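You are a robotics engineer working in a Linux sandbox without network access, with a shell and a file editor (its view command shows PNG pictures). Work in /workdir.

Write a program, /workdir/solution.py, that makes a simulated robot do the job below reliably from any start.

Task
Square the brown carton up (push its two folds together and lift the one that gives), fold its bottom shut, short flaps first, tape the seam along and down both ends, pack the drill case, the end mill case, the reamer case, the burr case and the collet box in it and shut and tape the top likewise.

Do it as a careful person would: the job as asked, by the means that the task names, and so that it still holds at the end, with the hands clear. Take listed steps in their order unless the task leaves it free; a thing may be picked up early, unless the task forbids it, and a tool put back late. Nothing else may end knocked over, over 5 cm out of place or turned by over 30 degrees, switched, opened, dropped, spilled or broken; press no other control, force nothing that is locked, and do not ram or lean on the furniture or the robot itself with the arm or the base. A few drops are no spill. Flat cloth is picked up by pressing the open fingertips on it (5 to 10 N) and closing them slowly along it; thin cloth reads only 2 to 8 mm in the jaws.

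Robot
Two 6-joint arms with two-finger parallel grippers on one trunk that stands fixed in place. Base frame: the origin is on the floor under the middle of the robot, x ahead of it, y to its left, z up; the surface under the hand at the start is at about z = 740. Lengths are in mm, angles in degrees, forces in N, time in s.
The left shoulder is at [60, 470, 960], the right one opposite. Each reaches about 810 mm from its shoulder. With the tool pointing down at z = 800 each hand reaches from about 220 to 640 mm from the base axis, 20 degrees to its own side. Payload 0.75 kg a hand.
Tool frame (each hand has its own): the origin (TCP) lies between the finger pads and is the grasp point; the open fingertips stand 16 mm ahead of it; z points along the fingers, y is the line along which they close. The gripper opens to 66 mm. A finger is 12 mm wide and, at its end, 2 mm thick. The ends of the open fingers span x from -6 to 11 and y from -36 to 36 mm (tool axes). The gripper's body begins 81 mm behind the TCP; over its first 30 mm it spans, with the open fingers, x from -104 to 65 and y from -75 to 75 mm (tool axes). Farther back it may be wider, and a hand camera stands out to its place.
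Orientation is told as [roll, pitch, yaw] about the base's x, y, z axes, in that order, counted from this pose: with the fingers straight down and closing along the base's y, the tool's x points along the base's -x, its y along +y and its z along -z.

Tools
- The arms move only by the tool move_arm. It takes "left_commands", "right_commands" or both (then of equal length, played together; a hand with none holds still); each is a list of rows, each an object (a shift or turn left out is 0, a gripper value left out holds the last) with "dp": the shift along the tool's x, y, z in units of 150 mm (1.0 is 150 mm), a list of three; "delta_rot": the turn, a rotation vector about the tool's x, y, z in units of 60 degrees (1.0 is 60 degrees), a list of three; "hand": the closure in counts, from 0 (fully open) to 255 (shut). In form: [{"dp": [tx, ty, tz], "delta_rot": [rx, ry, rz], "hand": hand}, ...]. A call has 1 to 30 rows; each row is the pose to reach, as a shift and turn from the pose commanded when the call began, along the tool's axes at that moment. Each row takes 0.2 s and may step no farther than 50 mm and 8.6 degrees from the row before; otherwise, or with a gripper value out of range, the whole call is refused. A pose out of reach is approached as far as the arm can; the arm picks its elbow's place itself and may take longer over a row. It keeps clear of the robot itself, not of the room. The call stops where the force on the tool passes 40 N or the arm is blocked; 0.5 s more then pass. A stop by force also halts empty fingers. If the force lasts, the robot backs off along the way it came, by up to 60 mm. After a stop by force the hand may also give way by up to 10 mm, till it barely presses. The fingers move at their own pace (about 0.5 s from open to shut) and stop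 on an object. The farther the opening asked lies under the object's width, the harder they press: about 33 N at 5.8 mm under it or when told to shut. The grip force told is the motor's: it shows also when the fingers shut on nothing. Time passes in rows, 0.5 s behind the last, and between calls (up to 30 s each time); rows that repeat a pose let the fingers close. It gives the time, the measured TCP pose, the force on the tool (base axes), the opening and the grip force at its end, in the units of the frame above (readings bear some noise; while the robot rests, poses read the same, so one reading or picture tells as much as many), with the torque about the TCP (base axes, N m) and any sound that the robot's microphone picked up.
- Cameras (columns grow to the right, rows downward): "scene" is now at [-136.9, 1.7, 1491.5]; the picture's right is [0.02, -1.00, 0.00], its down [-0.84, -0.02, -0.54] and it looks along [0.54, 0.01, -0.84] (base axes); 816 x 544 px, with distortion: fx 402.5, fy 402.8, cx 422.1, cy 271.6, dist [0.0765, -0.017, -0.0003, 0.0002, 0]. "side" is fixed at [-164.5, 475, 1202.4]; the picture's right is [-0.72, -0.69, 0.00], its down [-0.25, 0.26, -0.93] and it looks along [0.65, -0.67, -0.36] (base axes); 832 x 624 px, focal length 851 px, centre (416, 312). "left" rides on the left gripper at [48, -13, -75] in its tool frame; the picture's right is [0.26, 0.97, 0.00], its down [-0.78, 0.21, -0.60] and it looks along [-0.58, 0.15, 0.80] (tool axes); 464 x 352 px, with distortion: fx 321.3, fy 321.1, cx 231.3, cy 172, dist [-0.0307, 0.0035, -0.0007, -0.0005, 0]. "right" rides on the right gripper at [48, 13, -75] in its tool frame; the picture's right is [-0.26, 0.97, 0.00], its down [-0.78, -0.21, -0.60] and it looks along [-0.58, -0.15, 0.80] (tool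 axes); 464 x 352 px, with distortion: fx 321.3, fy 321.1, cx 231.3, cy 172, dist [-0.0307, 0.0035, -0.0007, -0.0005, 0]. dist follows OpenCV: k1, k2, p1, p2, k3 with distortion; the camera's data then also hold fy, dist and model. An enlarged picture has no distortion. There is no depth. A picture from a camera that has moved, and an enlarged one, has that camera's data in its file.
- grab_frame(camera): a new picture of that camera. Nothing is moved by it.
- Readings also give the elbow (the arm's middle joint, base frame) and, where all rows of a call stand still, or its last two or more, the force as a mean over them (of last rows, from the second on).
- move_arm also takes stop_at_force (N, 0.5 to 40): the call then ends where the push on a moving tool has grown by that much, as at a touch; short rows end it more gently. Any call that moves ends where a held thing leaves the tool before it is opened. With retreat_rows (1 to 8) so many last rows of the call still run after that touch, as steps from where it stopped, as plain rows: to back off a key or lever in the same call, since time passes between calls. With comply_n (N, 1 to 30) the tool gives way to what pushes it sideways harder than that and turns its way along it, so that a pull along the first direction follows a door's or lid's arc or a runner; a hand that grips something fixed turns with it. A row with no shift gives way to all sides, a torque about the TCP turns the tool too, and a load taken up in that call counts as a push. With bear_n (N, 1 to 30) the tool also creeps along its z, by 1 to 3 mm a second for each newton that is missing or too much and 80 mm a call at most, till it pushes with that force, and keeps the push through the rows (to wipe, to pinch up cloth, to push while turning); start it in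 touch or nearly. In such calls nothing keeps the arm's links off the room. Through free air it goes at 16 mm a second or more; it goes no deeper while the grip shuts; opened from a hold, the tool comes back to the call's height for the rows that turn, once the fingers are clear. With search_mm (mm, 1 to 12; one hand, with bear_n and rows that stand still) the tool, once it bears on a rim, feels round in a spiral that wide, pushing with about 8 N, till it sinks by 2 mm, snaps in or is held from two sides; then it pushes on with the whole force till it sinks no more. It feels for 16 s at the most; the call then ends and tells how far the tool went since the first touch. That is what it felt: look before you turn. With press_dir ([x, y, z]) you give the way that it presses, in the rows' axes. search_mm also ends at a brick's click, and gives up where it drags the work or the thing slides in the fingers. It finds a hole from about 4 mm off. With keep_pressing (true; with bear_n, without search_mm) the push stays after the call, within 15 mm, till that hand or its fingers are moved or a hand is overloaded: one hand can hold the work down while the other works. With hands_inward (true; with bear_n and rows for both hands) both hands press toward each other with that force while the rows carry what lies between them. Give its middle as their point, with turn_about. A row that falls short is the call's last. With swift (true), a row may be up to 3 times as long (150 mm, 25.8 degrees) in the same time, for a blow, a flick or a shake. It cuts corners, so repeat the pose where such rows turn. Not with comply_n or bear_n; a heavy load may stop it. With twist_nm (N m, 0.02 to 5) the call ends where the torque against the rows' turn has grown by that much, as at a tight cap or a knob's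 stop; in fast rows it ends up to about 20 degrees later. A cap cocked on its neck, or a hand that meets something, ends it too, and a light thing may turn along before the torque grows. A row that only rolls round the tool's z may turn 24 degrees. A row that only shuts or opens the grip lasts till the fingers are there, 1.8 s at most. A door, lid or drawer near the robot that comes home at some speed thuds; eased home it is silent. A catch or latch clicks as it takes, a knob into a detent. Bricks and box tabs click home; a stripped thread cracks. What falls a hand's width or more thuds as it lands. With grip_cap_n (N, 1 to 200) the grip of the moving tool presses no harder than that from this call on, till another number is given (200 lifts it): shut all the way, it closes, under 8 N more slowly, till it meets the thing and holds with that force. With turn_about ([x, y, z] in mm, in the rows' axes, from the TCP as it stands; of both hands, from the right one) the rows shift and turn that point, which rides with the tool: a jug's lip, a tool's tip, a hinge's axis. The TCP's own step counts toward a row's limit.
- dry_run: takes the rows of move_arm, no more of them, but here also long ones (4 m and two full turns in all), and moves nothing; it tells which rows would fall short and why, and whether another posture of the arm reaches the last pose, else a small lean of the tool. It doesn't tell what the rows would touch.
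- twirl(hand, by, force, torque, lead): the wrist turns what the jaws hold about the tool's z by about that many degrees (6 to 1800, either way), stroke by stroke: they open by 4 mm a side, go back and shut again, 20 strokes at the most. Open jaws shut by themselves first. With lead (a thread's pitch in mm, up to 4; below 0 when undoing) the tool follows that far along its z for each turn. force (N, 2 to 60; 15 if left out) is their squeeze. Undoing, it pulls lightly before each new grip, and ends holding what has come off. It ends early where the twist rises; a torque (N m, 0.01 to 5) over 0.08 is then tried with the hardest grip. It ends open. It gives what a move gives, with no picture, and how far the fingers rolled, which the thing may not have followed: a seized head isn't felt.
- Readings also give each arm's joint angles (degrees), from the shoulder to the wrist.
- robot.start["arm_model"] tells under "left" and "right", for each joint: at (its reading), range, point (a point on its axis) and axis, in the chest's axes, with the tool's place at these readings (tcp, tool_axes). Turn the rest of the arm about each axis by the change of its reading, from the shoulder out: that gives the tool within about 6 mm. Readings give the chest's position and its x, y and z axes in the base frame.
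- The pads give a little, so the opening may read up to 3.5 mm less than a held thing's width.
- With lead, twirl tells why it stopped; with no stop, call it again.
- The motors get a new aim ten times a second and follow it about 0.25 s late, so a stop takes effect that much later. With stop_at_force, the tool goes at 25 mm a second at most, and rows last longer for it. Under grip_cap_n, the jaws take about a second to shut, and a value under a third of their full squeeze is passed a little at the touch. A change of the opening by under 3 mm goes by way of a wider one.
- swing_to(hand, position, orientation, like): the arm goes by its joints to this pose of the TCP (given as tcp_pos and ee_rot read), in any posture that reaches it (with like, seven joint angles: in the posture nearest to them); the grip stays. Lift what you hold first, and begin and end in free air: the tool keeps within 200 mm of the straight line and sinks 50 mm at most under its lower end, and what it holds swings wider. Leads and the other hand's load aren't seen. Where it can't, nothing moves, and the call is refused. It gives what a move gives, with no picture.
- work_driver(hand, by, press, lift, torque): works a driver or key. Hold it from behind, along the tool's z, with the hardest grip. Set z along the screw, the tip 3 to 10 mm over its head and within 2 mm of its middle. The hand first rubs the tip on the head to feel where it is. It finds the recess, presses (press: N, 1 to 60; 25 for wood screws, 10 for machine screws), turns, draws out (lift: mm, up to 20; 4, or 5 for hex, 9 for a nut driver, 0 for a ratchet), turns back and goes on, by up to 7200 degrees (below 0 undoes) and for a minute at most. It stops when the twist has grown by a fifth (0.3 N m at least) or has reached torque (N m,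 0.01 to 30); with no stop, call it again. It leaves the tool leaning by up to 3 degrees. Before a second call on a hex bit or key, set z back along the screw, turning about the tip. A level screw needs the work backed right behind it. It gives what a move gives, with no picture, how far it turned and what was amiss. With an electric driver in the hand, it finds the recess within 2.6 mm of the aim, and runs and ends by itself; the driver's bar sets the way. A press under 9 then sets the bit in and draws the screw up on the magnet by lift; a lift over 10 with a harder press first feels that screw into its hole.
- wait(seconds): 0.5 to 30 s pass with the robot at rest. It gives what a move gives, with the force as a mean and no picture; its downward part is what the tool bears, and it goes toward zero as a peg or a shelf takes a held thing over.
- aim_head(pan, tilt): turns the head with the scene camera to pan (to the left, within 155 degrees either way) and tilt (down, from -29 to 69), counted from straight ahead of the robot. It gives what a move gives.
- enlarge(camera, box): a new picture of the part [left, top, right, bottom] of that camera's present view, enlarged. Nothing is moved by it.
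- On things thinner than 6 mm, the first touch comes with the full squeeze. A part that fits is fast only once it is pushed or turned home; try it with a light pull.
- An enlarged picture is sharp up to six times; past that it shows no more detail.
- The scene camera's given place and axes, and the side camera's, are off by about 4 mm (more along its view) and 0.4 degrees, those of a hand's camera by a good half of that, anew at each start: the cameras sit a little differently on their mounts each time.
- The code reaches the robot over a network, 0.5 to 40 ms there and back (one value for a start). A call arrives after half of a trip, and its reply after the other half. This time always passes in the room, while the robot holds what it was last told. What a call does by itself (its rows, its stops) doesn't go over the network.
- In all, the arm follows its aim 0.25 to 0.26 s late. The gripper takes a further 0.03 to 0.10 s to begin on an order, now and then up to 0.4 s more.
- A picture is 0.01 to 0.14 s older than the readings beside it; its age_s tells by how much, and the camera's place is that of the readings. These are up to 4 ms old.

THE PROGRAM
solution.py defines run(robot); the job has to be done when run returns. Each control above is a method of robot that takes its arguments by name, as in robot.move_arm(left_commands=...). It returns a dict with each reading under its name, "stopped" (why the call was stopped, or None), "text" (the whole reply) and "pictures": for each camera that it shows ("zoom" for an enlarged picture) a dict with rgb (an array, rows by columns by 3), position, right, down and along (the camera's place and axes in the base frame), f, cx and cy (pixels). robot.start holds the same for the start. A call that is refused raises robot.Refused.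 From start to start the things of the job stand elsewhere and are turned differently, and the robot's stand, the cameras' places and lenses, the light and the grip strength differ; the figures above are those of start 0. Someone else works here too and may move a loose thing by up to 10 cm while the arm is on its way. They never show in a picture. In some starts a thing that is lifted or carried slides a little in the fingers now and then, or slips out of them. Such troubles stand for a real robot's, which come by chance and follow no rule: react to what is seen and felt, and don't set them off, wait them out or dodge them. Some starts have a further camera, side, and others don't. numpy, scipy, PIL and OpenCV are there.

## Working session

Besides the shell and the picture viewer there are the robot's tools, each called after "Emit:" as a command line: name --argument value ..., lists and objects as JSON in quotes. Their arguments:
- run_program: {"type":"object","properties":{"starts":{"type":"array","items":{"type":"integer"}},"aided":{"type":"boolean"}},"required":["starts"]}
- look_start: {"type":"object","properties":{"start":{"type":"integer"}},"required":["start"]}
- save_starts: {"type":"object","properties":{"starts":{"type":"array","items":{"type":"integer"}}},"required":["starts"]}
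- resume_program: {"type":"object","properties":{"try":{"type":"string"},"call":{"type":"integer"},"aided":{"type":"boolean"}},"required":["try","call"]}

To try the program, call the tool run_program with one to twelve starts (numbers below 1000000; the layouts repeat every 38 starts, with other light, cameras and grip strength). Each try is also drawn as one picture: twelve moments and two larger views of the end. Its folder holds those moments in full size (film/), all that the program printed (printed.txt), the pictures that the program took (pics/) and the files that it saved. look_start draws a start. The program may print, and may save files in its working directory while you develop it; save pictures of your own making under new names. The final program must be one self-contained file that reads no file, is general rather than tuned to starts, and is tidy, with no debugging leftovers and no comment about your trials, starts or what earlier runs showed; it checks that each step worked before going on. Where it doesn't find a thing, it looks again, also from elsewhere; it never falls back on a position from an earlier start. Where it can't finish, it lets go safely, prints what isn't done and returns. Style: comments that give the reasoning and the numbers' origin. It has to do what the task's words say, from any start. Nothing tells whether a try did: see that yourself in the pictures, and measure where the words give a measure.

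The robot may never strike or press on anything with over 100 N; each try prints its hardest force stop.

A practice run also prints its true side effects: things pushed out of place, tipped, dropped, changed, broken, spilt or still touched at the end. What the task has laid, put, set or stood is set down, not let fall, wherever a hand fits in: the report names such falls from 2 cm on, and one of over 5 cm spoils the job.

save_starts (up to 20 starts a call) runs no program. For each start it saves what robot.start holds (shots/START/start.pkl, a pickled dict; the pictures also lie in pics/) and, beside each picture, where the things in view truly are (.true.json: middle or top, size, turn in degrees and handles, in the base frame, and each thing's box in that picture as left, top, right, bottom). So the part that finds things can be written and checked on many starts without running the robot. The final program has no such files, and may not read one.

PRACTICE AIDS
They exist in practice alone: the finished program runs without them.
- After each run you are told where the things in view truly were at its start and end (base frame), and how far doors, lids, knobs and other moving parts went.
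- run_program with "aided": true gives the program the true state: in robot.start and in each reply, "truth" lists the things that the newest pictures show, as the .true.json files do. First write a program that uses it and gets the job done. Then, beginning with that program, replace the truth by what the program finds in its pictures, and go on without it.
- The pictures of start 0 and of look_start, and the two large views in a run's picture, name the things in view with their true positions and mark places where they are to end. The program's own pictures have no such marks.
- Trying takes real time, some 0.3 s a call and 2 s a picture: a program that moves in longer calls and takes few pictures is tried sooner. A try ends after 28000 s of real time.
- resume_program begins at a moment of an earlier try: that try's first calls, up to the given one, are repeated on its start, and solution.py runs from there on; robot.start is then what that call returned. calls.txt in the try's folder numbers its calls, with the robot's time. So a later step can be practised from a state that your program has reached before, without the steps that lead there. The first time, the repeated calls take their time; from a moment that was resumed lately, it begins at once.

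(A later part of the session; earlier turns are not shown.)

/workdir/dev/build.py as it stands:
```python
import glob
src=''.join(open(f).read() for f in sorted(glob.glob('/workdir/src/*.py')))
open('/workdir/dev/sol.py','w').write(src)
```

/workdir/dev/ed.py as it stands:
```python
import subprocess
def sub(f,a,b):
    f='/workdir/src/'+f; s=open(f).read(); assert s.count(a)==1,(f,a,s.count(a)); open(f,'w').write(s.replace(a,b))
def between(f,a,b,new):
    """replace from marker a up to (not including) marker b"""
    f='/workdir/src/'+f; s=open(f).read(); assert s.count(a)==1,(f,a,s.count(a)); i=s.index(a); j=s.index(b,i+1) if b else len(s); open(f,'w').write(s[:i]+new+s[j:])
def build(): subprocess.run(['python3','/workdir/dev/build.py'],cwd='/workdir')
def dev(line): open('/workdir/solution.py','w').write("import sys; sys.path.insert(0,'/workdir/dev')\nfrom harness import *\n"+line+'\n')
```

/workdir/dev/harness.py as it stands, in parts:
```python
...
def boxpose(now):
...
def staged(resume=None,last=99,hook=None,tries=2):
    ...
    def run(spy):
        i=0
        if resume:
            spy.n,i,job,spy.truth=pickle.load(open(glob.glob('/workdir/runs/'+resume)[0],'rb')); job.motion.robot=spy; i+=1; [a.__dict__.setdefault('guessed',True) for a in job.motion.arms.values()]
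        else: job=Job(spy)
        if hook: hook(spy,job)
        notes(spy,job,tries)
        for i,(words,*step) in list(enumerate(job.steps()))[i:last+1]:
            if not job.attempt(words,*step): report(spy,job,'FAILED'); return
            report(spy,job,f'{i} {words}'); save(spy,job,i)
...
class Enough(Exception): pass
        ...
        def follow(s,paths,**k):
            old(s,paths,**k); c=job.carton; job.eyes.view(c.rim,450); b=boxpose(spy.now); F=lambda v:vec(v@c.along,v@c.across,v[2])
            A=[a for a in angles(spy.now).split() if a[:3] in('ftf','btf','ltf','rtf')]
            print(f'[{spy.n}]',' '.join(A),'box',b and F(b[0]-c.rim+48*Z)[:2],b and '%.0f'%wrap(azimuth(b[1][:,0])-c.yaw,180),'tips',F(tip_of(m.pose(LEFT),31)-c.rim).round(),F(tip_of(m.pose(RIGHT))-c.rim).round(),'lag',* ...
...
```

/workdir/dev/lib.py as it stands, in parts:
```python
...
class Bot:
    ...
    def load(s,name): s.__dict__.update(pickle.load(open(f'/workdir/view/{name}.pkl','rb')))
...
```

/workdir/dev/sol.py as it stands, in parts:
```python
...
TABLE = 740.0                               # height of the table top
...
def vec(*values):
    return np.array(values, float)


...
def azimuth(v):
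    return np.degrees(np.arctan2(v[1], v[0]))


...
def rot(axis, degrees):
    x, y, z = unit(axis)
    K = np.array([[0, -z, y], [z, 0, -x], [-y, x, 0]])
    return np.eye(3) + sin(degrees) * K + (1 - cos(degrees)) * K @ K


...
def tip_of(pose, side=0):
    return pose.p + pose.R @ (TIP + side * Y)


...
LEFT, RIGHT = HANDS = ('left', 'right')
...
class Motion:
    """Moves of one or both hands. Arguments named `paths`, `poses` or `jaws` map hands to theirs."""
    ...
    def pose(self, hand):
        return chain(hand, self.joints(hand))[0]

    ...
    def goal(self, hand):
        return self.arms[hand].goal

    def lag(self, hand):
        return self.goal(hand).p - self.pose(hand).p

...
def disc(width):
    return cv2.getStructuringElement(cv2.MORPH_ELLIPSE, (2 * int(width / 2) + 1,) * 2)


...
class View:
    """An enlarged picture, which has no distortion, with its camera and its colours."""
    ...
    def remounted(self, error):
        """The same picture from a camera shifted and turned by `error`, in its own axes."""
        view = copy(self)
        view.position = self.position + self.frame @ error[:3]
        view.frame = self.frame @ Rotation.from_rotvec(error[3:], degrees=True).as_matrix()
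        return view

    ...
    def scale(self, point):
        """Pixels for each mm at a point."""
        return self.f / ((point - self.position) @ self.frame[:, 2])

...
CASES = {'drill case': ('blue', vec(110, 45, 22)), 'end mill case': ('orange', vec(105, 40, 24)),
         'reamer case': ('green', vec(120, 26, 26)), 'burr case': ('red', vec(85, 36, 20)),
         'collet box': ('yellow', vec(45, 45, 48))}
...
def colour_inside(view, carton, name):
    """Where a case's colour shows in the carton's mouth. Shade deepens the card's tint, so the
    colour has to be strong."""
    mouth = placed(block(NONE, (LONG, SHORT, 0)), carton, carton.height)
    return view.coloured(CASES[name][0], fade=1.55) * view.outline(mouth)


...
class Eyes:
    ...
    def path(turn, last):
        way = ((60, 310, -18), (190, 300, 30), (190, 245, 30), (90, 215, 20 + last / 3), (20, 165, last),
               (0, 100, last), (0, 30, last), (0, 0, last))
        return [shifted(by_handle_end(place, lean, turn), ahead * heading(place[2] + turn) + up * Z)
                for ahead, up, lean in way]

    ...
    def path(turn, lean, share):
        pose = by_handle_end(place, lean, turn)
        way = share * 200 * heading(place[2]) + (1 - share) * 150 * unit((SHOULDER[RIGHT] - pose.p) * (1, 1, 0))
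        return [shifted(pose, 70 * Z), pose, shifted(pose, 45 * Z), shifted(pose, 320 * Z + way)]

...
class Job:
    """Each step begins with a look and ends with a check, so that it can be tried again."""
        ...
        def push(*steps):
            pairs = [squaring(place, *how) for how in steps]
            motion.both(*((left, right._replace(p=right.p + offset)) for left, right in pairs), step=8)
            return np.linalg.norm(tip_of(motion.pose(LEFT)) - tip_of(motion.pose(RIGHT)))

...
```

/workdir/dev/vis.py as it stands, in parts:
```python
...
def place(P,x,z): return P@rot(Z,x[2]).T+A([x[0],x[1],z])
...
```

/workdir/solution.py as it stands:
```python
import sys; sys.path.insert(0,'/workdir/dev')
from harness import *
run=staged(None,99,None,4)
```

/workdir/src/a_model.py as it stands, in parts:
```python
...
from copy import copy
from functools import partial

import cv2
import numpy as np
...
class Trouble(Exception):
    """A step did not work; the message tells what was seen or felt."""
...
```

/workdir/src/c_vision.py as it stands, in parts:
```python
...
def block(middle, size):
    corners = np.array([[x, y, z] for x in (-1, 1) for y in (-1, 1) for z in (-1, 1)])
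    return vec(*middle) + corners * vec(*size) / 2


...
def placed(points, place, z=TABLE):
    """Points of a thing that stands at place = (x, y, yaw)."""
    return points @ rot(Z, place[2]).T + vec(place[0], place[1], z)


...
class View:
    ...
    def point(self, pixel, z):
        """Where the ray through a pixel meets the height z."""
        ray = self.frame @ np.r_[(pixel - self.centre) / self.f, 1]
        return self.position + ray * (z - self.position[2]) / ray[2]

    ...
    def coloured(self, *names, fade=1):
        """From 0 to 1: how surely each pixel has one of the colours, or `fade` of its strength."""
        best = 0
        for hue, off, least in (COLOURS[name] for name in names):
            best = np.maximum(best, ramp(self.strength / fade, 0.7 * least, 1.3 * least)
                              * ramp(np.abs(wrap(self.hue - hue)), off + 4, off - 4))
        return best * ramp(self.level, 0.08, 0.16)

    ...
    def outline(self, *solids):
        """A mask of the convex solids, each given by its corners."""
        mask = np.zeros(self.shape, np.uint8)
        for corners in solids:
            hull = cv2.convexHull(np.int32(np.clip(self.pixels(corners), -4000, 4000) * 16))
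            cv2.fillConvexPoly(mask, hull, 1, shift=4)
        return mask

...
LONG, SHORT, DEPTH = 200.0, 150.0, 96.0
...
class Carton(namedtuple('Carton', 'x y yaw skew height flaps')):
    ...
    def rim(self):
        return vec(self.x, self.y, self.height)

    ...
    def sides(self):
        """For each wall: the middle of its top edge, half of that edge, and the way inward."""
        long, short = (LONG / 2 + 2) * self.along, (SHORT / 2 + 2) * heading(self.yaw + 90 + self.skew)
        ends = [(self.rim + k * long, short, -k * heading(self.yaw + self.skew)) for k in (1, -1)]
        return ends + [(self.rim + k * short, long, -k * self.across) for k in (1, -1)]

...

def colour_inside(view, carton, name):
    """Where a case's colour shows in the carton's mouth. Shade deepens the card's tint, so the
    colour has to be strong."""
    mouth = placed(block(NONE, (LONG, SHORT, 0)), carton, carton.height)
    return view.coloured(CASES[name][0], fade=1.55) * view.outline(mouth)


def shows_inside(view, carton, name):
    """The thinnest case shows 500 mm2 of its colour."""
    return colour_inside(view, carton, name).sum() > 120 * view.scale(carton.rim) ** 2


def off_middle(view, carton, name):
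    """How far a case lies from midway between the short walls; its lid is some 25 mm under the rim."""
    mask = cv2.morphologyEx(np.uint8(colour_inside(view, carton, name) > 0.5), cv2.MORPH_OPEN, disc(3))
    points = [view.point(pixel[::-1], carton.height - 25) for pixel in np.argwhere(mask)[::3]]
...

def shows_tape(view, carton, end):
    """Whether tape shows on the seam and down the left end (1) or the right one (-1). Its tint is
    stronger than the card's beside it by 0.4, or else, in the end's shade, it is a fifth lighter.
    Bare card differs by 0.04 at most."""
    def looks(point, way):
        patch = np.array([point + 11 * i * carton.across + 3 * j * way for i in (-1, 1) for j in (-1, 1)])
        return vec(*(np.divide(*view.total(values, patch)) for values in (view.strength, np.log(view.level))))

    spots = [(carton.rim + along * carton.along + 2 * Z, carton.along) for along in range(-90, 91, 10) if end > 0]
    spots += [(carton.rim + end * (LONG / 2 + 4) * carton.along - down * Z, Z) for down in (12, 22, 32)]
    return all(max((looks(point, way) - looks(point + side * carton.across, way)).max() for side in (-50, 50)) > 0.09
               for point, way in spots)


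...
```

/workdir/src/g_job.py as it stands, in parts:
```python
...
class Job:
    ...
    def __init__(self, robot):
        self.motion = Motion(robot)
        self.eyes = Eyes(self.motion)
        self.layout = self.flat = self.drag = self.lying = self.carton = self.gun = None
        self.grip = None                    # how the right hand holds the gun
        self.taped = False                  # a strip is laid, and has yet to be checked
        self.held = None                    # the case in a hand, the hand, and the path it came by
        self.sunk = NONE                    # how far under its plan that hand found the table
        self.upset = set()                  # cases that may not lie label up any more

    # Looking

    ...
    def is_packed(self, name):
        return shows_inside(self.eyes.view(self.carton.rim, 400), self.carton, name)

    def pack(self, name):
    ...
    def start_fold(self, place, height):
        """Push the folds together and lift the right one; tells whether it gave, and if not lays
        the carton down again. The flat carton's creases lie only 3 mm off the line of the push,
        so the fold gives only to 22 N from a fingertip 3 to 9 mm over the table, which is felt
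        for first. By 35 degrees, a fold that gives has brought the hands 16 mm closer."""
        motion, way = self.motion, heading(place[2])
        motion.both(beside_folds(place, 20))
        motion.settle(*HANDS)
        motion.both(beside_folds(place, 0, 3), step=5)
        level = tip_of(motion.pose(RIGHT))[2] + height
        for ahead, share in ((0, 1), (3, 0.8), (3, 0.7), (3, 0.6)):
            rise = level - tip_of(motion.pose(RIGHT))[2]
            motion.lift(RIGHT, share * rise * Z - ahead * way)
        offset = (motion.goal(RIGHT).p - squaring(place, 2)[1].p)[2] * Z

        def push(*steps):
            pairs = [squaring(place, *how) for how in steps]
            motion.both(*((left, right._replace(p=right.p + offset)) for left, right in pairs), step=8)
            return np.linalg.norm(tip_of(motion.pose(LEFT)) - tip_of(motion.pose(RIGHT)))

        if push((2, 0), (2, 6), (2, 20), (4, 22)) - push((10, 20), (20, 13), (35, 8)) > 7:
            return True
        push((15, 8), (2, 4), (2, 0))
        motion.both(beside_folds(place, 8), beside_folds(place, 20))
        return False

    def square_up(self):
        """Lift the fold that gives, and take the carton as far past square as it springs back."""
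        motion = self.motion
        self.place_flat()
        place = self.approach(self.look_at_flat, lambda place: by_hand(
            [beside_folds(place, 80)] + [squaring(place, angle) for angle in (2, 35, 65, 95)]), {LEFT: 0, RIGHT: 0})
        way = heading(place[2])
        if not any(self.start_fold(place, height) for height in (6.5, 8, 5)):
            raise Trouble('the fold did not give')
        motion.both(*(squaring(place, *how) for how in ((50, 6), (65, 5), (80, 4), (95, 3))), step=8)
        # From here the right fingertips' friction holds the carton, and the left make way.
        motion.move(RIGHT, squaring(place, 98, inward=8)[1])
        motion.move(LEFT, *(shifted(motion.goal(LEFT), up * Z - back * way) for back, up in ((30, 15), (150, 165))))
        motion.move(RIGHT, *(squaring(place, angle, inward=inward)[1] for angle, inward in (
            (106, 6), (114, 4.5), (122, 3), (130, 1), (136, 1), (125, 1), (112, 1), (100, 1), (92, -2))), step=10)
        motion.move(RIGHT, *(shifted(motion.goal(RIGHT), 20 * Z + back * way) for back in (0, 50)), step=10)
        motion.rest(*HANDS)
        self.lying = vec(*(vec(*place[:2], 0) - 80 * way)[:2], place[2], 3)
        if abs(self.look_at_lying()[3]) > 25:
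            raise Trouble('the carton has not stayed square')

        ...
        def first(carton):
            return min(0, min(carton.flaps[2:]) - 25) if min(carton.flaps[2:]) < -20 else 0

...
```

```bash
cd /workdir/dev; python3 - <<'EOF'
from ed import *
dev("run=staged('121_start191/ck1.pkl',2,foldlog,0)")
EOF
cat > t66.py <<'EOF'
import sys,glob,pickle,os,re; sys.path.insert(0,'/workdir/dev')
from harness import *
from PIL import Image
for d in sorted(glob.glob('/workdir/runs/121_start*')+glob.glob('/workdir/runs/117_start*')+glob.glob('/workdir/runs/114_start*')):
    if not os.path.exists(d+'/ck11.pkl'): continue
    P=pickle.load(open(d+'/pics.pkl','rb'))
    files=sorted(glob.glob(d+'/pics/*_zoom.png'),key=lambda f:int(os.path.basename(f).split('_')[0]))[-len(P):]
    out=[]
    for i,name in enumerate(CASES,7):
        n0=pickle.load(open(d+f'/ck{i-1}.pkl','rb'))[0]; n1,_,job,_=pickle.load(open(d+f'/ck{i}.pkl','rb'))
        idx=[j for j,p in enumerate(P) if n0<p[0]<n1]; f=P[idx[1]][1]['f']
        idx=[j for j in idx if abs(P[j][1]['f']/f-1)<0.025 and P[j][1]['position'][2]>1400]
        a=[]
        for j in (idx[0],idx[-1]):
            v=View(dict(P[j][1],rgb=np.array(Image.open(files[j]).convert('RGB'))),job.eyes.white).remounted(job.eyes.mounting)
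            c=colour_inside(v,job.carton,name); a.append(c.sum()/v.scale(job.carton.rim)**2)
            if i==8: a.append(cv2.morphologyEx(np.uint8(c>0.5),cv2.MORPH_OPEN,disc(3)).sum()/v.scale(job.carton.rim)**2)
        out.append(' '.join('%.0f'%x for x in a))
    print(d[-12:],' | '.join(out),flush=True)
EOF
(python3 t66.py > t66.txt 2>&1 &)
```

```text
(no output)
```

Emit:
resume_program --try "runs/121_start191" --call 150 --aided true

```text
start 191: the program ran to its end; ended at 400 s after 59 calls; force stops 0; side effects: none; picture: runs/122_start191/film.png
truly, at the start (base frame, mm): brown carton middle [460.0, -188.0, 742.0], turned -76.0 degrees; drill case middle [316.0, -6.0, 751.0], turned 39.0 degrees; brown carton inside top [419.0, -199.0, 818.0], turned -76.0 degrees; end mill case middle [331.0, 156.0, 752.0], turned 160.0 degrees; reamer case middle [609.0, -37.0, 753.0], turned -107.0 degrees; burr case middle [479.0, 86.0, 750.0], turned 76.0 degrees; collet box middle [573.0, 118.0, 764.0], turned 172.0 degrees; brown carton back bottom flap middle [414.0, -355.0, 751.0], turned to 0.0 degrees (shut 90.0, open 0.0); brown carton back wall middle [497.0, -333.0, 751.0], turned to 178.0 degrees (shut 90.0, open 0.0); brown carton right bottom flap middle [424.0, -378.0, 744.0], turned to -0.0 degrees (shut 90.0, open 0.0); brown carton front bottom flap middle [376.0, -210.0, 742.0], turned to 0.0 degrees (shut 90.0, open 0.0); brown carton left bottom flap middle [374.0, -184.0, 748.0], turned to 0.0 degrees (shut 90.0, open 0.0); brown carton left wall middle [453.0, -164.0, 748.0], turned to 2.0 degrees (shut 90.0, open 0.0); brown carton back top flap middle [581.0, -312.0, 751.0], turned to 0.0 degrees (shut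 90.0, open 0.0); brown carton right top flap middle [583.0, -337.0, 744.0], turned to -0.0 degrees (shut 90.0, open 0.0); blue tape gun middle [466.0, -519.0, 769.0], turned 26.0 degrees
truly, at the end (base frame, mm): brown carton middle [413.0, -50.0, 742.0], turned -86.0 degrees; drill case middle [316.0, 254.0, 751.0], turned -91.0 degrees; brown carton inside top [371.0, -54.0, 818.0], turned -86.0 degrees; end mill case middle [553.0, 261.0, 752.0], turned -90.0 degrees; reamer case middle [565.0, -742.0, 753.0], turned -88.0 degrees; burr case middle [462.0, 275.0, 750.0], turned -88.0 degrees; collet box middle [510.0, 174.0, 764.0], turned -92.0 degrees; blue tape gun middle [466.0, -519.0, 769.0], turned 26.0 degrees; brown carton back top flap middle [502.0, -82.0, 890.0], turned to 0.0 degrees (shut 90.0, open 0.0); brown carton back wall middle [416.0, -89.0, 890.0], turned to 104.9 degrees (shut 90.0, open 0.0)
truly, parts that move: brown carton back bottom flap turns from 90 (shut) to 0 (open) degrees: 0 at the start, 0 to 0 on the way, 0 at the end; brown carton back wall turns from 90 (shut) to 0 (open) degrees: 178 at the start, 81.8 to 178 on the way, 104.9 at the end; brown carton right bottom flap turns from 90 (shut) to 0 (open) degrees: -0 at the start, -0 to -0 on the way, -0 at the end; brown carton front bottom flap turns from 90 (shut) to 0 (open) degrees: 0 at the start, 0 to 0.1 on the way, 0.1 at the end; brown carton left bottom flap turns from 90 (shut) to 0 (open) degrees: 0 at the start, 0 to 0 on the way, 0 at the end; brown carton left wall turns from 90 (shut) to 0 (open) degrees: 2 at the start, 2 to 98.2 on the way, 75.1 at the end; brown carton back top flap turns from 90 (shut) to 0 (open) degrees: 0 at the start, 0 to 0 on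 the way, 0 at the end; brown carton right top flap turns from 90 (shut) to 0 (open) degrees: -0 at the start, -0 to -0 on the way, -0 at the end
```

```bash
cd /workdir/dev; cat t66.txt; cut -c1-220 ../runs/122_start191/log.txt | head -60
```

```text
114_start151 0 902 | 2 0 798 809 | 0 532 | 0 546 | 0 1487
114_start152 0 895 | 1 0 859 869 | 0 590 | 0 554 | 0 1462
114_start154 0 928 | 16 0 888 890 | 0 549 | 0 580 | 0 1440
114_start155 0 923 | 13 0 843 868 | 0 557 | 1 617 | 0 1379
114_start156 0 915 | 2 0 880 892 | 0 532 | 0 583 | 0 1285
114_start157 0 901 | 6 0 885 896 | 0 542 | 0 612 | 0 1310
114_start158 0 832 | 30 0 837 815 | 0 555 | 0 512 | 0 1451
114_start159 0 941 | 23 0 857 854 | 0 559 | 0 571 | 0 1529
114_start160 0 886 | 4 0 866 878 | 0 521 | 0 605 | 0 1268
114_start162 0 949 | 8 0 842 872 | 0 532 | 0 619 | 0 1340
117_start161 0 937 | 4 0 941 959 | 0 540 | 0 616 | 0 1254
117_start163 0 902 | 12 0 860 866 | 0 522 | 0 545 | 0 1295
117_start164 0 908 | 14 0 923 926 | 0 567 | 0 623 | 0 1461
117_start165 0 914 | 27 0 991 959 | 0 574 | 0 601 | 0 1372
117_start166 0 877 | 2 0 889 904 | 0 549 | 0 633 | 0 1362
117_start167 0 1065 | 4 0 1092 1097 | 0 595 | 1 600 | 1 1549
117_start168 0 886 | 6 0 841 850 | 0 519 | 0 561 | 0 1492
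117_start169 0 889 | 1 0 874 890 | 0 534 | 0 579 | 0 1505
117_start171 0 867 | 4 0 917 925 | 0 560 | 0 602 | 0 1472
117_start172 0 952 | 9 0 889 890 | 0 563 | 0 596 | 0 1552
121_start173 0 915 | 115 1 978 875 | 0 539 | 0 564 | 1 1494
121_start174 0 900 | 151 4 151 4 | 0 527 | 0 602 | 0 1424
121_start191 0 874 | 2 0 864 873 | 0 536 | 0 570 | 0 1416
121_start192 0 989 | 40 0 979 954 | 0 595 | 0 624 | 0 1356
121_start194 0 877 | 1 0 787 791 | 0 502 | 0 538 | 0 1552
121_start196 0 911 | 96 3 962 894 | 0 561 | 0 564 | 0 1516
121_start198 0 864 | 4 0 901 898 | 0 515 | 0 600 | 0 1336
121_start206 0 900 | 2 0 882 895 | 0 546 | 0 580 | 0 1547
121_start207 0 893 | 0 0 812 822 | 0 550 | 0 544 | 0 1562
121_start208 0 935 | 8 0 910 911 | 0 559 | 0 603 | 0 1457
121_start210 0 939 | 7 0 839 851 | 0 545 | 0 623 | 0 1289
121_start220 0 885 | 1 0 863 867 | 0 526 | 0 580 | 0 1459
[169] th 2.0 [ 413.1 -126.   746.2] -87 tips [-185.9   -3.3   22.8] [190.8  -0.1  21.9] lag [ 0.6 -1.1 -0.8] [ 1.2 -0.3  0.1] F [0 0 2] [ 0 -1  2] 0
[171] th 2.0 [ 413.1 -126.   746.2] -87 tips [-186.9   -4.3   18.4] [191.5   1.4  20.3] lag [ 1.5 -2.   3.6] [-0.2  0.2  1.7] F [-2  2  3] [2 0 2] 0
[173] th 2.0 [ 413.1 -126.   746.2] -87 tips [-187.4   -3.7    0.4] [191.9   0.6   2.7] lag [ 1.  -2.5  1.5] [ 0.7  0.6 -0.7] F [-6  6  9] [-5 -2 13] 3
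[175] th 2.0 [ 413.1 -126.   746.2] -87 tips [-187.5   -4.     0.4] [193.2  -2.    3.2] lag [ 1.3 -2.6  1.6] [3.  1.9 5.3] F [-7  8  9] [ 3  1 -4] 0
[177] th 2.0 [ 413.1 -126.   746.2] -87 tips [-187.5   -4.     0.4] [191.2  -1.    8.7] lag [ 1.3 -2.6  1.6] [2.  2.9 4.6] F [-6  7  9] [ 3  1 -3] 0
[179] th 2.0 [ 413.1 -126.   746.2] -87 tips [-187.5   -4.     0.4] [187.9  -2.2   8.7] lag [ 1.3 -2.6  1.6] [3.1 2.7 4.9] F [-6  8 10] [ 0 -1 -5] 0
[181] th 2.0 [ 413.1 -126.   746.2] -87 tips [-187.    -3.5    0.9] [184.4  -1.4   9.4] lag [ 0.8 -2.1  1.1] [2.4 2.2 4.5] F [-6  8  9] [ 0 -1 -4] 0
[183] th 2.0 [ 412.5 -114.9  746.2] -87 tips [-176.1   -2.2    0.3] [178.3  -1.1  11.7] lag [ 1.2 -2.3  0.7] [0.3 2.  2.2] F [-9 11 12] [-6 -2  2] 0
[185] th 2.0 [ 413.7 -112.1  746.2] -86 tips [-171.9   -1.3    0.1] [177.8  -1.9  12.5] lag [-0.9 -1.   0.9] [-0.2 -1.1  1.4] F [-6 11  6] [-4 -7  2] 6
[189] th 2.3 [ 415.7 -113.   747. ] -86 tips [-171.9   -1.5    0.3] [177.1  -1.9  13.5] lag [-2.4 -0.1  0.7] [-2.1 -0.9  0.4] F [-3 22  5] [ -1 -21   2] 20
[193] th 3.1 [ 415.  -113.2  748. ] -87 tips [-171.6   -1.4    0. ] [176.8  -2.   15.9] lag [-2.6  0.4  1. ] [-0.8 -0.6  3.3] F [-6 23  4] [  3 -22  -3] 22
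[197] th 9.5 [ 415.  -112.5  756. ] -87 tips [-171.    -0.9    0.2] [176.5  -1.9  32. ] lag [-3.1  0.2  0.8] [-0.9  0.4  2.8] F [-4 21  4] [  2 -18  -2] 20
[199] th 19.7 [ 415.6 -109.6  769. ] -87 tips [-167.3   -0.4    0.5] [173.1  -3.1  56.9] lag [-3.7  0.9  0.6] [-1.2  0.7  3. ] F [4 9 4] [  4 -12   0] 13
[201] th 35.4 [414.7 -99.9 787.5] -86 tips [-158.1   -3.3    0.2] [163.7  -2.4  92.4] lag [-0.5  0.8  0.8] [-1.7 -0.4  2.3] F [2 6 3] [ 3 -6 -2] 8
  [201] fold gave True 6.5
== [209] 2 square the carton up t=400 cpu=6 heard 
    [413.0, -50.0, 742.0] -86.0 0 btf=0 bw=104.9
    true [414.5 -69.5 815.9] yaw -85.2 up [1.  0.1 0. ] th 75.1 | seen [413.3 -71.1 -86.4  12.3]
```

```bash
cd /workdir/dev; python3 - <<'EOF'
from ed import *
between('c_vision.py','def colour_inside(','def shows_tape(','''def colour_inside(view, carton, name):
    """A mask of where a case's colour shows in the carton's mouth. Shade deepens the card's tint,
    in specks as far as to orange, so only patches of strong colour count."""
    mouth = view.outline(placed(block(NONE, (LONG, SHORT, 0)), carton, carton.height))
    return cv2.morphologyEx(mouth * (view.coloured(CASES[name][0], fade=1.55) > 0.5), cv2.MORPH_OPEN, disc(3))


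def off_middle(view, carton, name):
    """How far a case lies from midway between the short walls; its lid is some 25 mm under the rim."""
    pixels = np.argwhere(colour_inside(view, carton, name))[::3]
    points = [view.point(pixel[::-1], carton.height - 25) for pixel in pixels]
    return np.percentile((points - carton.rim) @ carton.sides[1][2], [2, 98]).mean() if points else np.inf


''')
sub('g_job.py','''        return shows_inside(self.eyes.view(self.carton.rim, 400), self.carton, name)
''','''        """Whether more of a case's colour shows in the carton than at first; the thinnest adds 500 mm2."""
        view = self.eyes.view(self.carton.rim, 400)
        area = colour_inside(view, self.carton, name).sum() / view.scale(self.carton.rim) ** 2
        return area > self.at_first.setdefault(name, area) + 150
''')
sub('g_job.py','''        self.upset = set()                  # cases that may not lie label up any more
''','''        self.upset = set()                  # cases that may not lie label up any more
        self.at_first = {}                  # how much of a case's colour the carton showed without it
''')
build()
EOF
sed -i "s/+glob.glob('\/workdir\/runs\/114_start\*')//" t66.py; (python3 t66.py > t66.txt 2>&1 &)
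grep -n "def squaring" -B2 -A32 ../src/e_paths.py; sed -n 1,281p ../src/b_arms.py
```

```text
26-
27-
28:def squaring(place, angle, push=0, inward=0):
29-    """The left hand against the flat carton's left fold and the right hand on its right one,
30-    which has risen on an arc by `angle` (2 when flat). They push together along the diagonal,
31-    and the right one also `inward` along its wall. The carton has first been slid against the
32-    left. At a lean of 24 a finger's edge is nearly upright, and bears on the crease itself."""
33-    way, middle = heading(place[2]), vec(*place[:2], TABLE)
34-    fold = middle - ((LONG + SHORT) / 2 + SLIDE) * way
35-    wall = way * cos(angle) + Z * sin(angle)
36-    corner = fold + LONG * way + 3.5 * Z + SHORT * wall
37-    diagonal = unit(corner - fold)
38-    left = leaning(way, np.interp(angle, [10, 40, 90], [25, 40, 46]), -90)
39-    right = leaning(-way, np.interp(angle, [10, 35, 90, 135], [24, 36, 42, 28]), 90)
40-    return (tip_at(fold + Z, left, 0.9 * push * (diagonal @ way) * way - 3 * Z),
41-            tip_at(corner, right, -push * diagonal - inward * wall))
42-
43-
44-def beside_folds(place, height, push=0):
45-    """Both hands' fingertips `height` over the table, clear of the flat carton's folds."""
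46-    left, right = (pose._replace(p=pose.p + (TABLE + 2 + height - tip_of(pose)[2]) * Z, push=-push * Z)
47-                   for pose in squaring(place, 0))
48-    return left, right._replace(p=right.p + 2 * SLIDE * heading(place[2]))
49-
50-
51-def holding(middle, yaw, roll, pitch, push=0, gap=0, stagger=0):
52-    """Both hands pressing on the middles of the short walls. The right fingertips are a pivot;
53-    the open left jaws, which lie across at `roll` 0, turn the carton about its length. At roll 0
54-    the left fingers point down by `pitch`, and lie lower by `stagger` and the right ones higher."""
55-    along = heading(yaw)
56-    jaws, up = rot(along, roll) @ heading(yaw - 90), rot(along, roll) @ Z
57-    fingers = -along * cos(pitch) - up * sin(pitch)
58-    reach = (LONG / 2 + 3 + gap) * along - stagger * up
59-    return (tip_at(middle + reach, axes(fingers, jaws), -push * along),
60-            tip_at(middle - reach, leaning(heading(90 + 0.45 * (yaw - 90)), 68), push * along))


# ---------------------------------------------------------------------------------------------
# Moving

# Waist, shoulder and elbow at rest: the wrist is 500 mm over the table and out at the side, so
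# the hand may turn any way there, and it hides none of the work from the head's camera.
REST = {LEFT: vec(18, -15, 100, 0, 85, 0), RIGHT: vec(-10, -15, 100, 0, 85, 0)}


def by_hand(pairs):
    """Pairs of (left pose, right pose) as each hand's path."""
    return dict(zip(HANDS, zip(*pairs)))


class Arm:
    """What has been asked of one arm, and how to ask so that it gets there."""

    def __init__(self, hand):
        self.hand = hand
        self.zero = np.zeros(6)             # true joint angles less the read ones
        self.load = (0.0, NONE)             # weight in the hand, and its middle in the tool's axes

    def restart(self, q):
        """Take the place where the arm is as its goal: at the beginning, and after a stop."""
        self.goal, self.q = chain(self.hand, q)[0], q
        self.bias, self.drag = np.zeros(6), np.zeros(6)
        self.sent, self.guessed = self.command(self.q, NONE), True

    def command(self, q, push):
        """The pose to command so that the soft joints come to rest at q, exerting `push`."""
        self.drag = np.clip(self.drag + (q - self.q) / 0.15, -1, 1)
        self.q = q
        pose, J = chain(self.hand, q)
        weight, middle = self.load
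        wrench = np.r_[push, NONE][:6] + np.r_[weight * Z, np.cross(pose.R @ middle / 1000, weight * Z)]
        give = np.degrees(J.T @ wrench / STIFFNESS)
        aim = q - self.zero - droop(q, J) + FRICTION_LAG * self.drag + self.bias + give
        return chain(self.hand, aim)[0]


class Motion:
    """Moves of one or both hands. Arguments named `paths`, `poses` or `jaws` map hands to theirs."""

    def __init__(self, robot):
        self.robot, self.reading, self.heard = robot, robot.start, ''
        self.arms = {hand: Arm(hand) for hand in HANDS}
        self.restart()

    def call(self, name, **arguments):
        try:
            reply = getattr(self.robot, name)(**arguments)
        except self.robot.Refused as refusal:
            raise Trouble(f'{name} was refused: {refusal}') from None
        if 'left_tcp_pos' in reply:
            self.reading = reply
        self.heard += ''.join(line for line in reply['text'].splitlines() if 'heard' in line)
        return reply

    def act(self, name, **arguments):
        """A call that moves."""
        try:
            reply = self.call(name, **arguments)
            if reply['stopped'] or 'out of reach' in reply['text']:
                raise Trouble(reply['stopped'] or 'a pose was out of reach')
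        except Trouble:
            self.restart()
            raise

    def restart(self):
        for hand, arm in self.arms.items():
            arm.restart(self.joints(hand))

    def joints(self, hand):
        """The true joint angles. The third of the seven readings is a dummy."""
        return np.delete(self.reading[hand + '_joint angles'], 2) + self.arms[hand].zero

    def pose(self, hand):
        return chain(hand, self.joints(hand))[0]

    def set_zero(self, hand, zero):
        arm = self.arms[hand]
        arm.q, arm.zero = arm.q + zero - arm.zero, zero
        arm.goal = chain(hand, arm.q)[0]

    def opening(self, hand):
        return self.reading[hand + '_gripper_width']

    def goal(self, hand):
        return self.arms[hand].goal

    def lag(self, hand):
        return self.goal(hand).p - self.pose(hand).p

    def send(self, rows, jaws=None, **options):
        """Play rows of (joint angles, push), at most 30 a call and less than half a turn."""
        commands = {hand: [] for hand in rows}
        last = [self.arms[hand].sent for hand in rows]
        for row in zip(*rows.values()):
            poses = [self.arms[hand].command(*wish) for hand, wish in zip(rows, row)]
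            count = max(between(a, b, 49, 8.5) for a, b in zip(last, poses))    # a row's limits
            for hand, a, b in zip(rows, last, poses):
                commands[hand] += blend(a, b, count)
            last = poses
        while any(commands.values()):
            count = 0
            for row in zip(*(commands[hand][:30] for hand in rows)):
                if count and any(np.linalg.norm(turn_between(self.arms[hand].sent.R, pose.R)) > 160
                                 for hand, pose in zip(rows, row)):
                    break
                count += 1
            arguments = {}
            for hand in rows:
                origin = self.arms[hand].sent
                grip = {'hand': round(255 * (1 - min(jaws[hand], 66) / 66))} if hand in (jaws or ()) else {}
                arguments[hand + '_commands'] = [
                    {'dp': (origin.R.T @ (pose.p - origin.p) / 150).tolist(),
                     'delta_rot': (turn_between(origin.R, pose.R) / 60).tolist(), **grip}
                    for pose in commands[hand][:count]]
            self.act('move_arm', **arguments, **options)
            for hand in rows:
                self.arms[hand].sent, commands[hand] = commands[hand][count - 1], commands[hand][count:]

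    def follow(self, paths, step=30, turn=6, jaws=None, **options):
        """Move in straight lines through lists of poses, at `step` mm and `turn` degrees a row.
        A push changes by 1.5 N a row at most, since it stands for a shift of some millimetres."""
        rows = {hand: [] for hand in paths}
        last = {hand: self.goal(hand) for hand in paths}
        q = {hand: self.arms[hand].q for hand in paths}
        for poses in zip(*paths.values()):
            count = max(max(between(last[hand], pose, step, turn),
                            int(np.linalg.norm(pose.push[:3] - last[hand].push[:3]) / 1.5) + 1)
                        for hand, pose in zip(paths, poses))
            for hand, pose in zip(paths, poses):
                for row in blend(last[hand], pose, count):
                    following, spare = nearest_posture(hand, row, q[hand])
                    if spare < 0 or np.abs(following - q[hand]).max() > 40:
                        raise Trouble(f'the {hand} hand cannot reach {np.round(row.p)}')
                    q[hand] = following
                    rows[hand].append((following, row.push))
                last[hand] = pose
        for hand in paths:
            self.arms[hand].goal = last[hand]
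        self.send(rows, jaws, **options)

    def move(self, hand, *poses, jaw=None, **options):
        self.follow({hand: poses}, jaws=None if jaw is None else {hand: jaw}, **options)

    def both(self, *pairs, **options):
        self.follow(by_hand(pairs), **options)

    def grip(self, jaws, **options):
        self.follow({hand: [self.goal(hand)] * 2 for hand in jaws}, jaws=jaws, **options)

    def pinch(self, jaws, force):
        """Set the jaws on card, which springs in them; the robot may take that for a loss and stop."""
        for _ in range(3):
            try:
                return self.grip(jaws, grip_cap_n=force)
            except Trouble as trouble:
                if 'left the tool' not in str(trouble):
                    raise

    def bend(self, poses, angles, pushes):
        """Take both hands through the pairs poses(angle, pushes) against a resistance that is not
        known. A hand that trails lacks as much push as its joints have given, and gets most of it."""
        for angle in angles:
            for _ in range(3):
                pair = poses(angle, pushes)
                self.both(pair, step=8)
                trails, gives = [], []
                for hand, pose in zip(HANDS, pair):
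                    lever = unit(pose.push) @ chain(hand, self.arms[hand].q)[1][:3]
                    trails.append(self.lag(hand) @ unit(pose.push))
                    gives.append(1000 * np.sum(lever ** 2 / STIFFNESS))
                pushes = np.clip(pushes + 0.7 * np.divide(trails, np.maximum(gives, 1.5)), 1, 18)
                if max(trails) < 6:
                    break
        return pushes

    def trim(self, *hands):
        """In free air: take what the joints now miss their goal by into all later commands."""
        for hand in hands:
            arm = self.arms[hand]
            arm.bias = arm.bias + arm.q - self.joints(hand)

    def glide(self, routes, jaws=None):
        """Move by the joints through lists of joint angles; the hand that is done first waits."""
        rows = {}
        for hand, route in routes.items():
            q, rows[hand] = self.arms[hand].q, []
            for target in route:
                poses = [chain(hand, q + k * (target - q))[0] for k in np.linspace(0, 1, 9)]
                count = max(int(np.abs(target - q).max() / 8) + 1,
                            *(between(a, b, 40 / 8, 7.5 / 8) for a, b in zip(poses, poses[1:])))
                rows[hand] += [(angles, NONE) for angles in np.linspace(q, target, count + 1)[1:]]
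                q = target
        count = max(map(len, rows.values()))
        for hand, row in rows.items():
            row += row[-1:] * (count - len(row))
            self.arms[hand].goal = chain(hand, row[-1][0])[0]
        self.send(rows, jaws)
        for hand in routes:
            if np.abs(self.joints(hand) - self.arms[hand].q).max() > 25:
                self.restart()
                raise Trouble(f'the {hand} arm took another posture than the one asked for')

    def folded(self, hand):
        """The arm drawn back and up in its own plane."""
        q = self.arms[hand].q
        return np.r_[q[0], REST[hand][1:3], q[3:]]

    def rest(self, *hands, jaws=None):
        """Draw the arms back to their rest, leaving the wrists as they are."""
        self.glide({hand: [self.folded(hand), np.r_[REST[hand][:3], self.arms[hand].q[3:]]]
                    for hand in hands}, jaws)

    def swing(self, hand, q):
        """swing_to takes the wrist through its singularity. It also names a pose outright, whereas
        rows count from the last command, which after a stop is only guessed."""
        arm = self.arms[hand]
        arm.bias, arm.guessed = np.zeros(6), False
        arm.goal, arm.sent = chain(hand, q)[0], arm.command(q, NONE)
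        turn = Rotation.from_matrix(arm.sent.R @ DOWN.T).as_euler('xyz', degrees=True)
        self.act('swing_to', hand=hand, position=arm.sent.p.tolist(), orientation=turn.tolist(),
                 like=np.insert(q, 2, 0).tolist())

    def travel(self, targets, jaws=None):
        """Go to joint angles by way of the rest, where the wrist has room to turn."""
        def resting(hand, bend):
            q = self.arms[hand].q
            return np.r_[REST[hand][:3], q[3], bend, q[5]]

        bends = {hand: self.arms[hand].q[4] for hand in targets}
        routes = {hand: [self.folded(hand), resting(hand, np.copysign(max(abs(bend), 30), bend))]
                  for hand, bend in bends.items()}
        swings = [hand for hand in targets if bends[hand] * targets[hand][4] < 0 or self.arms[hand].guessed]
        if swings:
            self.glide({hand: [route[0], resting(hand, np.copysign(30, bends[hand]))]
                        for hand, route in routes.items()}, jaws)
            for hand in swings:
                self.swing(hand, resting(hand, np.copysign(30, targets[hand][4])))
            routes = {hand: [] for hand in targets}
        for hand, target in targets.items():
            arm = REST[hand][:3]
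            routes[hand] += [np.r_[arm, target[3:]], np.r_[target[0], arm[1:], target[3:]], target]
        self.glide(routes, jaws)

    def begin(self, paths, jaws=None):
        """Travel to the first poses of paths, in the postures that can follow them best."""
        targets = {}
        for hand, poses in paths.items():
            options = [(margin(hand, poses, q), q) for q in postures(hand, poses[0])[0]]
            spare, targets[hand] = max(options, key=lambda option: min(option[0], 12) + (option[1][4] > 0))
            if spare < 0:
                raise Trouble(f'the {hand} hand cannot work at {np.round(poses[-1].p)}')
        self.travel(targets, jaws)
        self.trim(*paths)

    def settle(self, *hands):
        """In free air: take up what the joints miss their goal by."""
        self.trim(*hands)
        self.follow({hand: [self.goal(hand)] for hand in hands})

    def lift(self, hand, by, **options):
        self.move(hand, shifted(self.goal(hand), by), **options)

    def back_out(self, hand):
        """From wherever a hand is: back along its fingers, unless the robot's deck is behind it,
        and up as far as it reaches."""
        pose = self.goal(hand)
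        back = shifted(pose, -20 * pose.R[:, 2])
        if clearance(carried(BODY, back), [PLATE]) < 10:
            back = shifted(pose, 20 * Z + 3 * X)
        rise = max(0, TABLE + 210 - tip_of(back)[2])
        for share in (1, 0.6, 0.3):
            path = [Pose(pose.p, pose.R), *lifting(hand, back, max(45, share * rise))]
            if margin(hand, path, self.arms[hand].q) > 0 and postures(hand, path[-1])[1] > 25:
                self.move(hand, *path, step=15)
                break
        self.rest(hand)
```

```bash
cd /workdir/dev; cat >> harness.py <<'EOF'
def foldcalls(spy,job):
    g=Job.start_fold
    def sf(self,place,*a):
        m=job.motion; follow=Motion.follow
        def f(s,paths,**k):
            follow(s,paths,**k); b=None
            if np.linalg.norm(m.goal(RIGHT).push[:3])>5: job.eyes.view(vec(*job.flat[:2],780),620); b=boxpose(spy.now)
            L=lambda p:(p-vec(*place[:2],TABLE))@rot(Z,place[2])
            print(f'[{spy.n}] th',b and b[2],b and L(b[0]),b and '%.0f'%azimuth(b[1][:,0]),'tips',*[L(tip_of(m.pose(h))) for h in HANDS],'lag',*[m.lag(h) for h in HANDS],'%.0f'%np.linalg.norm(m.goal(RIGHT).push[:3]))
        Motion.follow=f
        try: return g(self,place,*a)
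        finally: Motion.follow=follow
    Job.start_fold=sf
EOF
python3 - <<'EOF'
from ed import *
dev("run=staged('121_start191/ck1.pkl',2,foldcalls,0)")
EOF
grep -n "^SLIDE" ../src/*.py; cat t66.txt | tail -12
```

```text
../src/e_paths.py:25:SLIDE = 13                                  # room for a fingertip beside each fold
121_start173 0 917 | 1 1 875 875 | 0 540 | 0 561 | 0 1487
121_start174 0 901 | 4 4 4 4 | 0 533 | 0 602 | 0 1409
121_start191 0 875 | 0 0 873 873 | 0 537 | 0 567 | 0 1414
121_start192 0 969 | 0 0 954 954 | 0 593 | 0 624 | 0 1334
121_start194 0 879 | 0 0 791 791 | 0 507 | 0 537 | 0 1568
121_start196 0 910 | 3 3 894 894 | 0 561 | 0 561 | 0 1527
121_start198 0 868 | 0 0 898 898 | 0 517 | 0 601 | 0 1323
121_start206 0 899 | 0 0 895 895 | 0 548 | 0 578 | 0 1527
121_start207 0 893 | 0 0 822 822 | 0 553 | 0 541 | 0 1572
121_start208 0 937 | 0 0 911 911 | 0 562 | 0 599 | 0 1461
121_start210 0 941 | 0 0 851 851 | 0 548 | 0 622 | 0 1308
121_start220 0 886 | 0 0 867 867 | 0 528 | 0 578 | 0 1460
```

Emit:
resume_program --try "runs/121_start191" --call 150 --aided true

```text
start 191: the program ran to its end; ended at 395 s after 36 calls; force stops 0; side effects: none; picture: runs/123_start191/film.png
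truly, at the start (base frame, mm): brown carton middle [460.0, -188.0, 742.0], turned -76.0 degrees; drill case middle [316.0, -6.0, 751.0], turned 39.0 degrees; brown carton inside top [419.0, -199.0, 818.0], turned -76.0 degrees; end mill case middle [331.0, 156.0, 752.0], turned 160.0 degrees; reamer case middle [609.0, -37.0, 753.0], turned -107.0 degrees; burr case middle [479.0, 86.0, 750.0], turned 76.0 degrees; collet box middle [573.0, 118.0, 764.0], turned 172.0 degrees; brown carton back bottom flap middle [414.0, -355.0, 751.0], turned to 0.0 degrees (shut 90.0, open 0.0); brown carton back wall middle [497.0, -333.0, 751.0], turned to 178.0 degrees (shut 90.0, open 0.0); brown carton right bottom flap middle [424.0, -378.0, 744.0], turned to -0.0 degrees (shut 90.0, open 0.0); brown carton front bottom flap middle [376.0, -210.0, 742.0], turned to 0.0 degrees (shut 90.0, open 0.0); brown carton left bottom flap middle [374.0, -184.0, 748.0], turned to 0.0 degrees (shut 90.0, open 0.0); brown carton left wall middle [453.0, -164.0, 748.0], turned to 2.0 degrees (shut 90.0, open 0.0); brown carton back top flap middle [581.0, -312.0, 751.0], turned to 0.0 degrees (shut 90.0, open 0.0); brown carton right top flap middle [583.0, -337.0, 744.0], turned to -0.0 degrees (shut 90.0, open 0.0); blue tape gun middle [466.0, -519.0, 769.0], turned 26.0 degrees
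truly, at the end (base frame, mm): brown carton middle [413.0, -51.0, 742.0], turned -84.0 degrees; drill case middle [316.0, 254.0, 751.0], turned -91.0 degrees; brown carton inside top [371.0, -55.0, 818.0], turned -84.0 degrees; end mill case middle [553.0, 261.0, 752.0], turned -90.0 degrees; reamer case middle [565.0, -742.0, 753.0], turned -88.0 degrees; burr case middle [462.0, 275.0, 750.0], turned -88.0 degrees; collet box middle [510.0, 174.0, 764.0], turned -92.0 degrees; blue tape gun middle [466.0, -519.0, 769.0], turned 26.0 degrees; brown carton back wall middle [417.0, -90.0, 890.0], turned to 105.3 degrees (shut 90.0, open 0.0); brown carton back top flap middle [503.0, -81.0, 890.0], turned to 0.0 degrees (shut 90.0, open 0.0)
truly, parts that move: brown carton back bottom flap turns from 90 (shut) to 0 (open) degrees: 0 at the start, 0 to 0 on the way, 0 at the end; brown carton back wall turns from 90 (shut) to 0 (open) degrees: 178 at the start, 82.6 to 178 on the way, 105.3 at the end; brown carton right bottom flap turns from 90 (shut) to 0 (open) degrees: -0 at the start, -0 to -0 on the way, -0 at the end; brown carton front bottom flap turns from 90 (shut) to 0 (open) degrees: 0 at the start, 0 to 0.1 on the way, 0.1 at the end; brown carton left bottom flap turns from 90 (shut) to 0 (open) degrees: 0 at the start, 0 to 0 on the way, 0 at the end; brown carton left wall turns from 90 (shut) to 0 (open) degrees: 2 at the start, 2 to 97.4 on the way, 74.7 at the end; brown carton back top flap turns from 90 (shut) to 0 (open) degrees: 0 at the start, 0 to 0 on the way, 0 at the end; brown carton right top flap turns from 90 (shut) to 0 (open) degrees: -0 at the start, -0 to -0 on the way, -0 at the end
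```

```bash
cd /workdir/dev; cut -c1-220 ../runs/123_start191/log.txt | head -40
```

```text
[168] th None None None tips [-189.2   -0.6   22.4] [186.3  -0.3  23.4] lag [ 0.6 -1.1 -0.4] [ 0.4 -1.7 -1.4] 0
[169] th None None None tips [-188.9   -1.1   20.1] [188.2   1.   20.5] lag [ 1.  -0.7  1.8] [-0.9  0.2  1.5] 0
[170] th None None None tips [-190.4   -1.     0.5] [188.8  -1.9   2.8] lag [ 1.1 -2.2  1.5] [ 1.7  0.9 -0.8] 3
[171] th None None None tips [-190.2   -1.1    0.6] [189.2  -3.1   3. ] lag [ 1.2 -2.   1.4] [2.9 1.4 5.5] 0
[172] th None None None tips [-190.2   -1.1    0.6] [188.6  -2.6   8.4] lag [ 1.2 -2.   1.4] [2.2 3.7 5.1] 0
[173] th None None None tips [-190.5   -1.3   -0.4] [186.2  -3.1   9.2] lag [ 1.4 -2.3  2.3] [2.6 4.4 5. ] 0
[174] th None None None tips [-190.5   -1.3   -0.4] [182.7  -1.9  10.2] lag [ 1.4 -2.3  2.3] [1.5 3.7 4.1] 0
[176] th 3.1 [-15.6   3.7   8. ] -86 tips [-187.8    3.6   -0.3] [161.3   0.2  16. ] lag [-3.5 -0.2  1.3] [-0.2 -0.2  3.6] 22
[178] th 35.2 [-29.    3.6  47. ] -86 tips [-187.     1.4    0.5] [135.    0.5  91.9] lag [-1.5  0.9  0.5] [-0.5  0.1  3.2] 8
  [178] fold gave True 6.5
== [186] 2 square the carton up t=394 cpu=4 heard 
    [413.0, -51.0, 742.0] -84.0 0 btf=0 bw=105.3
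    true [415.  -70.5 815.9] yaw -84.0 up [ 1.   0.1 -0. ] th 74.7 | seen [413.3 -71.3 -85.3  12.5]
```

```bash
cd /workdir/dev; python3 - <<'EOF'
from ed import *
sub('g_job.py',"for ahead, share in ((0, 1), (3, 0.8), (3, 0.7), (3, 0.6)):","for ahead, share in ((0, 1), (3, 0.8), (3, 0.7), (6, 0.6), (7, 0.6), (6, 0.7)):")
sub('g_job.py','''        so the fold gives only to 22 N from a fingertip 3 to 9 mm over the table, which is felt
        for first. By 35 degrees, a fold that gives has brought the hands 16 mm closer."""''','''        so the fold gives only to 22 N from a fingertip 3 to 9 mm over the table. That is felt for
        first, and the height is mended on the way in, while the joints' friction lets go of it.
        By 35 degrees, a fold that gives has brought the hands 16 mm closer."""''')
sub('g_job.py','''        if not any(self.start_fold(place, height) for height in (6.5, 8, 5)):
            raise Trouble('the fold did not give')
''','''        if not self.start_fold(place, next(self.fold_heights)):
            raise Trouble('the fold did not give')
''')
sub('g_job.py','''        self.grip = None                    # how the right hand holds the gun
''','''        self.fold_heights = cycle((6.5, 8, 5))
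        self.grip = None                    # how the right hand holds the gun
''')
sub('a_model.py',"from functools import partial\n","from functools import partial\nfrom itertools import cycle\n")
build()
s=open('harness.py').read()
s=s.replace("job.motion.robot=spy; i+=1;","job.motion.robot=spy; i+=1; job.__dict__.setdefault('fold_heights',cycle((6.5,8,5))); job.__dict__.setdefault('at_first',{});")
open('harness.py','w').write(s)
EOF
python3 --version; python3 -c "
import pickle,itertools; pickle.dumps(itertools.cycle((1,2)))"; sed -n 1,40p ../src/a_model.py; grep -h "fold gave" ../runs/11[3-9]*/log.txt ../runs/121*/log.txt | awk '{print $4,$5}' | sort | uniq -c
```

```text
Python 3.13.15
"""Square, fold, tape, pack and seal the brown carton.

The carton is too light to stay put under one hand, so every fold is made by both hands pushing
against each other. The joints are soft, so each pose carries the push that is expected there, and
the command is set beyond the pose by as much as the joints will give. Things are found by fitting
the outline of a small model to their colour in the picture.

Lengths are in mm, angles in degrees and forces in N, in the base frame unless a comment says
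otherwise. On the carton, `along` runs with the seam towards the left hand's end, and `across`
runs at right angles to it towards the long wall that is nearer the robot.
"""
from collections import namedtuple
from copy import copy
from functools import partial
from itertools import cycle

import cv2
import numpy as np
from scipy.optimize import least_squares, minimize
from scipy.spatial.transform import Rotation


class Trouble(Exception):
    """A step did not work; the message tells what was seen or felt."""


# ---------------------------------------------------------------------------------------------
# Geometry

X, Y, Z = np.eye(3)
NONE = np.zeros(3)
TABLE = 740.0                               # height of the table top
DOWN = np.diag([-1.0, 1.0, -1.0])           # the tool's axes at roll = pitch = yaw = 0

# A tool pose: TCP, axes, and the force (optionally also the torque, N m) that it is to exert.
Pose = namedtuple('Pose', 'p R push', defaults=[NONE])


def vec(*values):
    return np.array(values, float)
      8 False 5
      9 False 6.5
      9 False 8
      1 True 5
     34 True 6.5<string>:2: DeprecationWarning: Pickle, copy, and deepcopy support will be removed from itertools in Python 3.14.
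```

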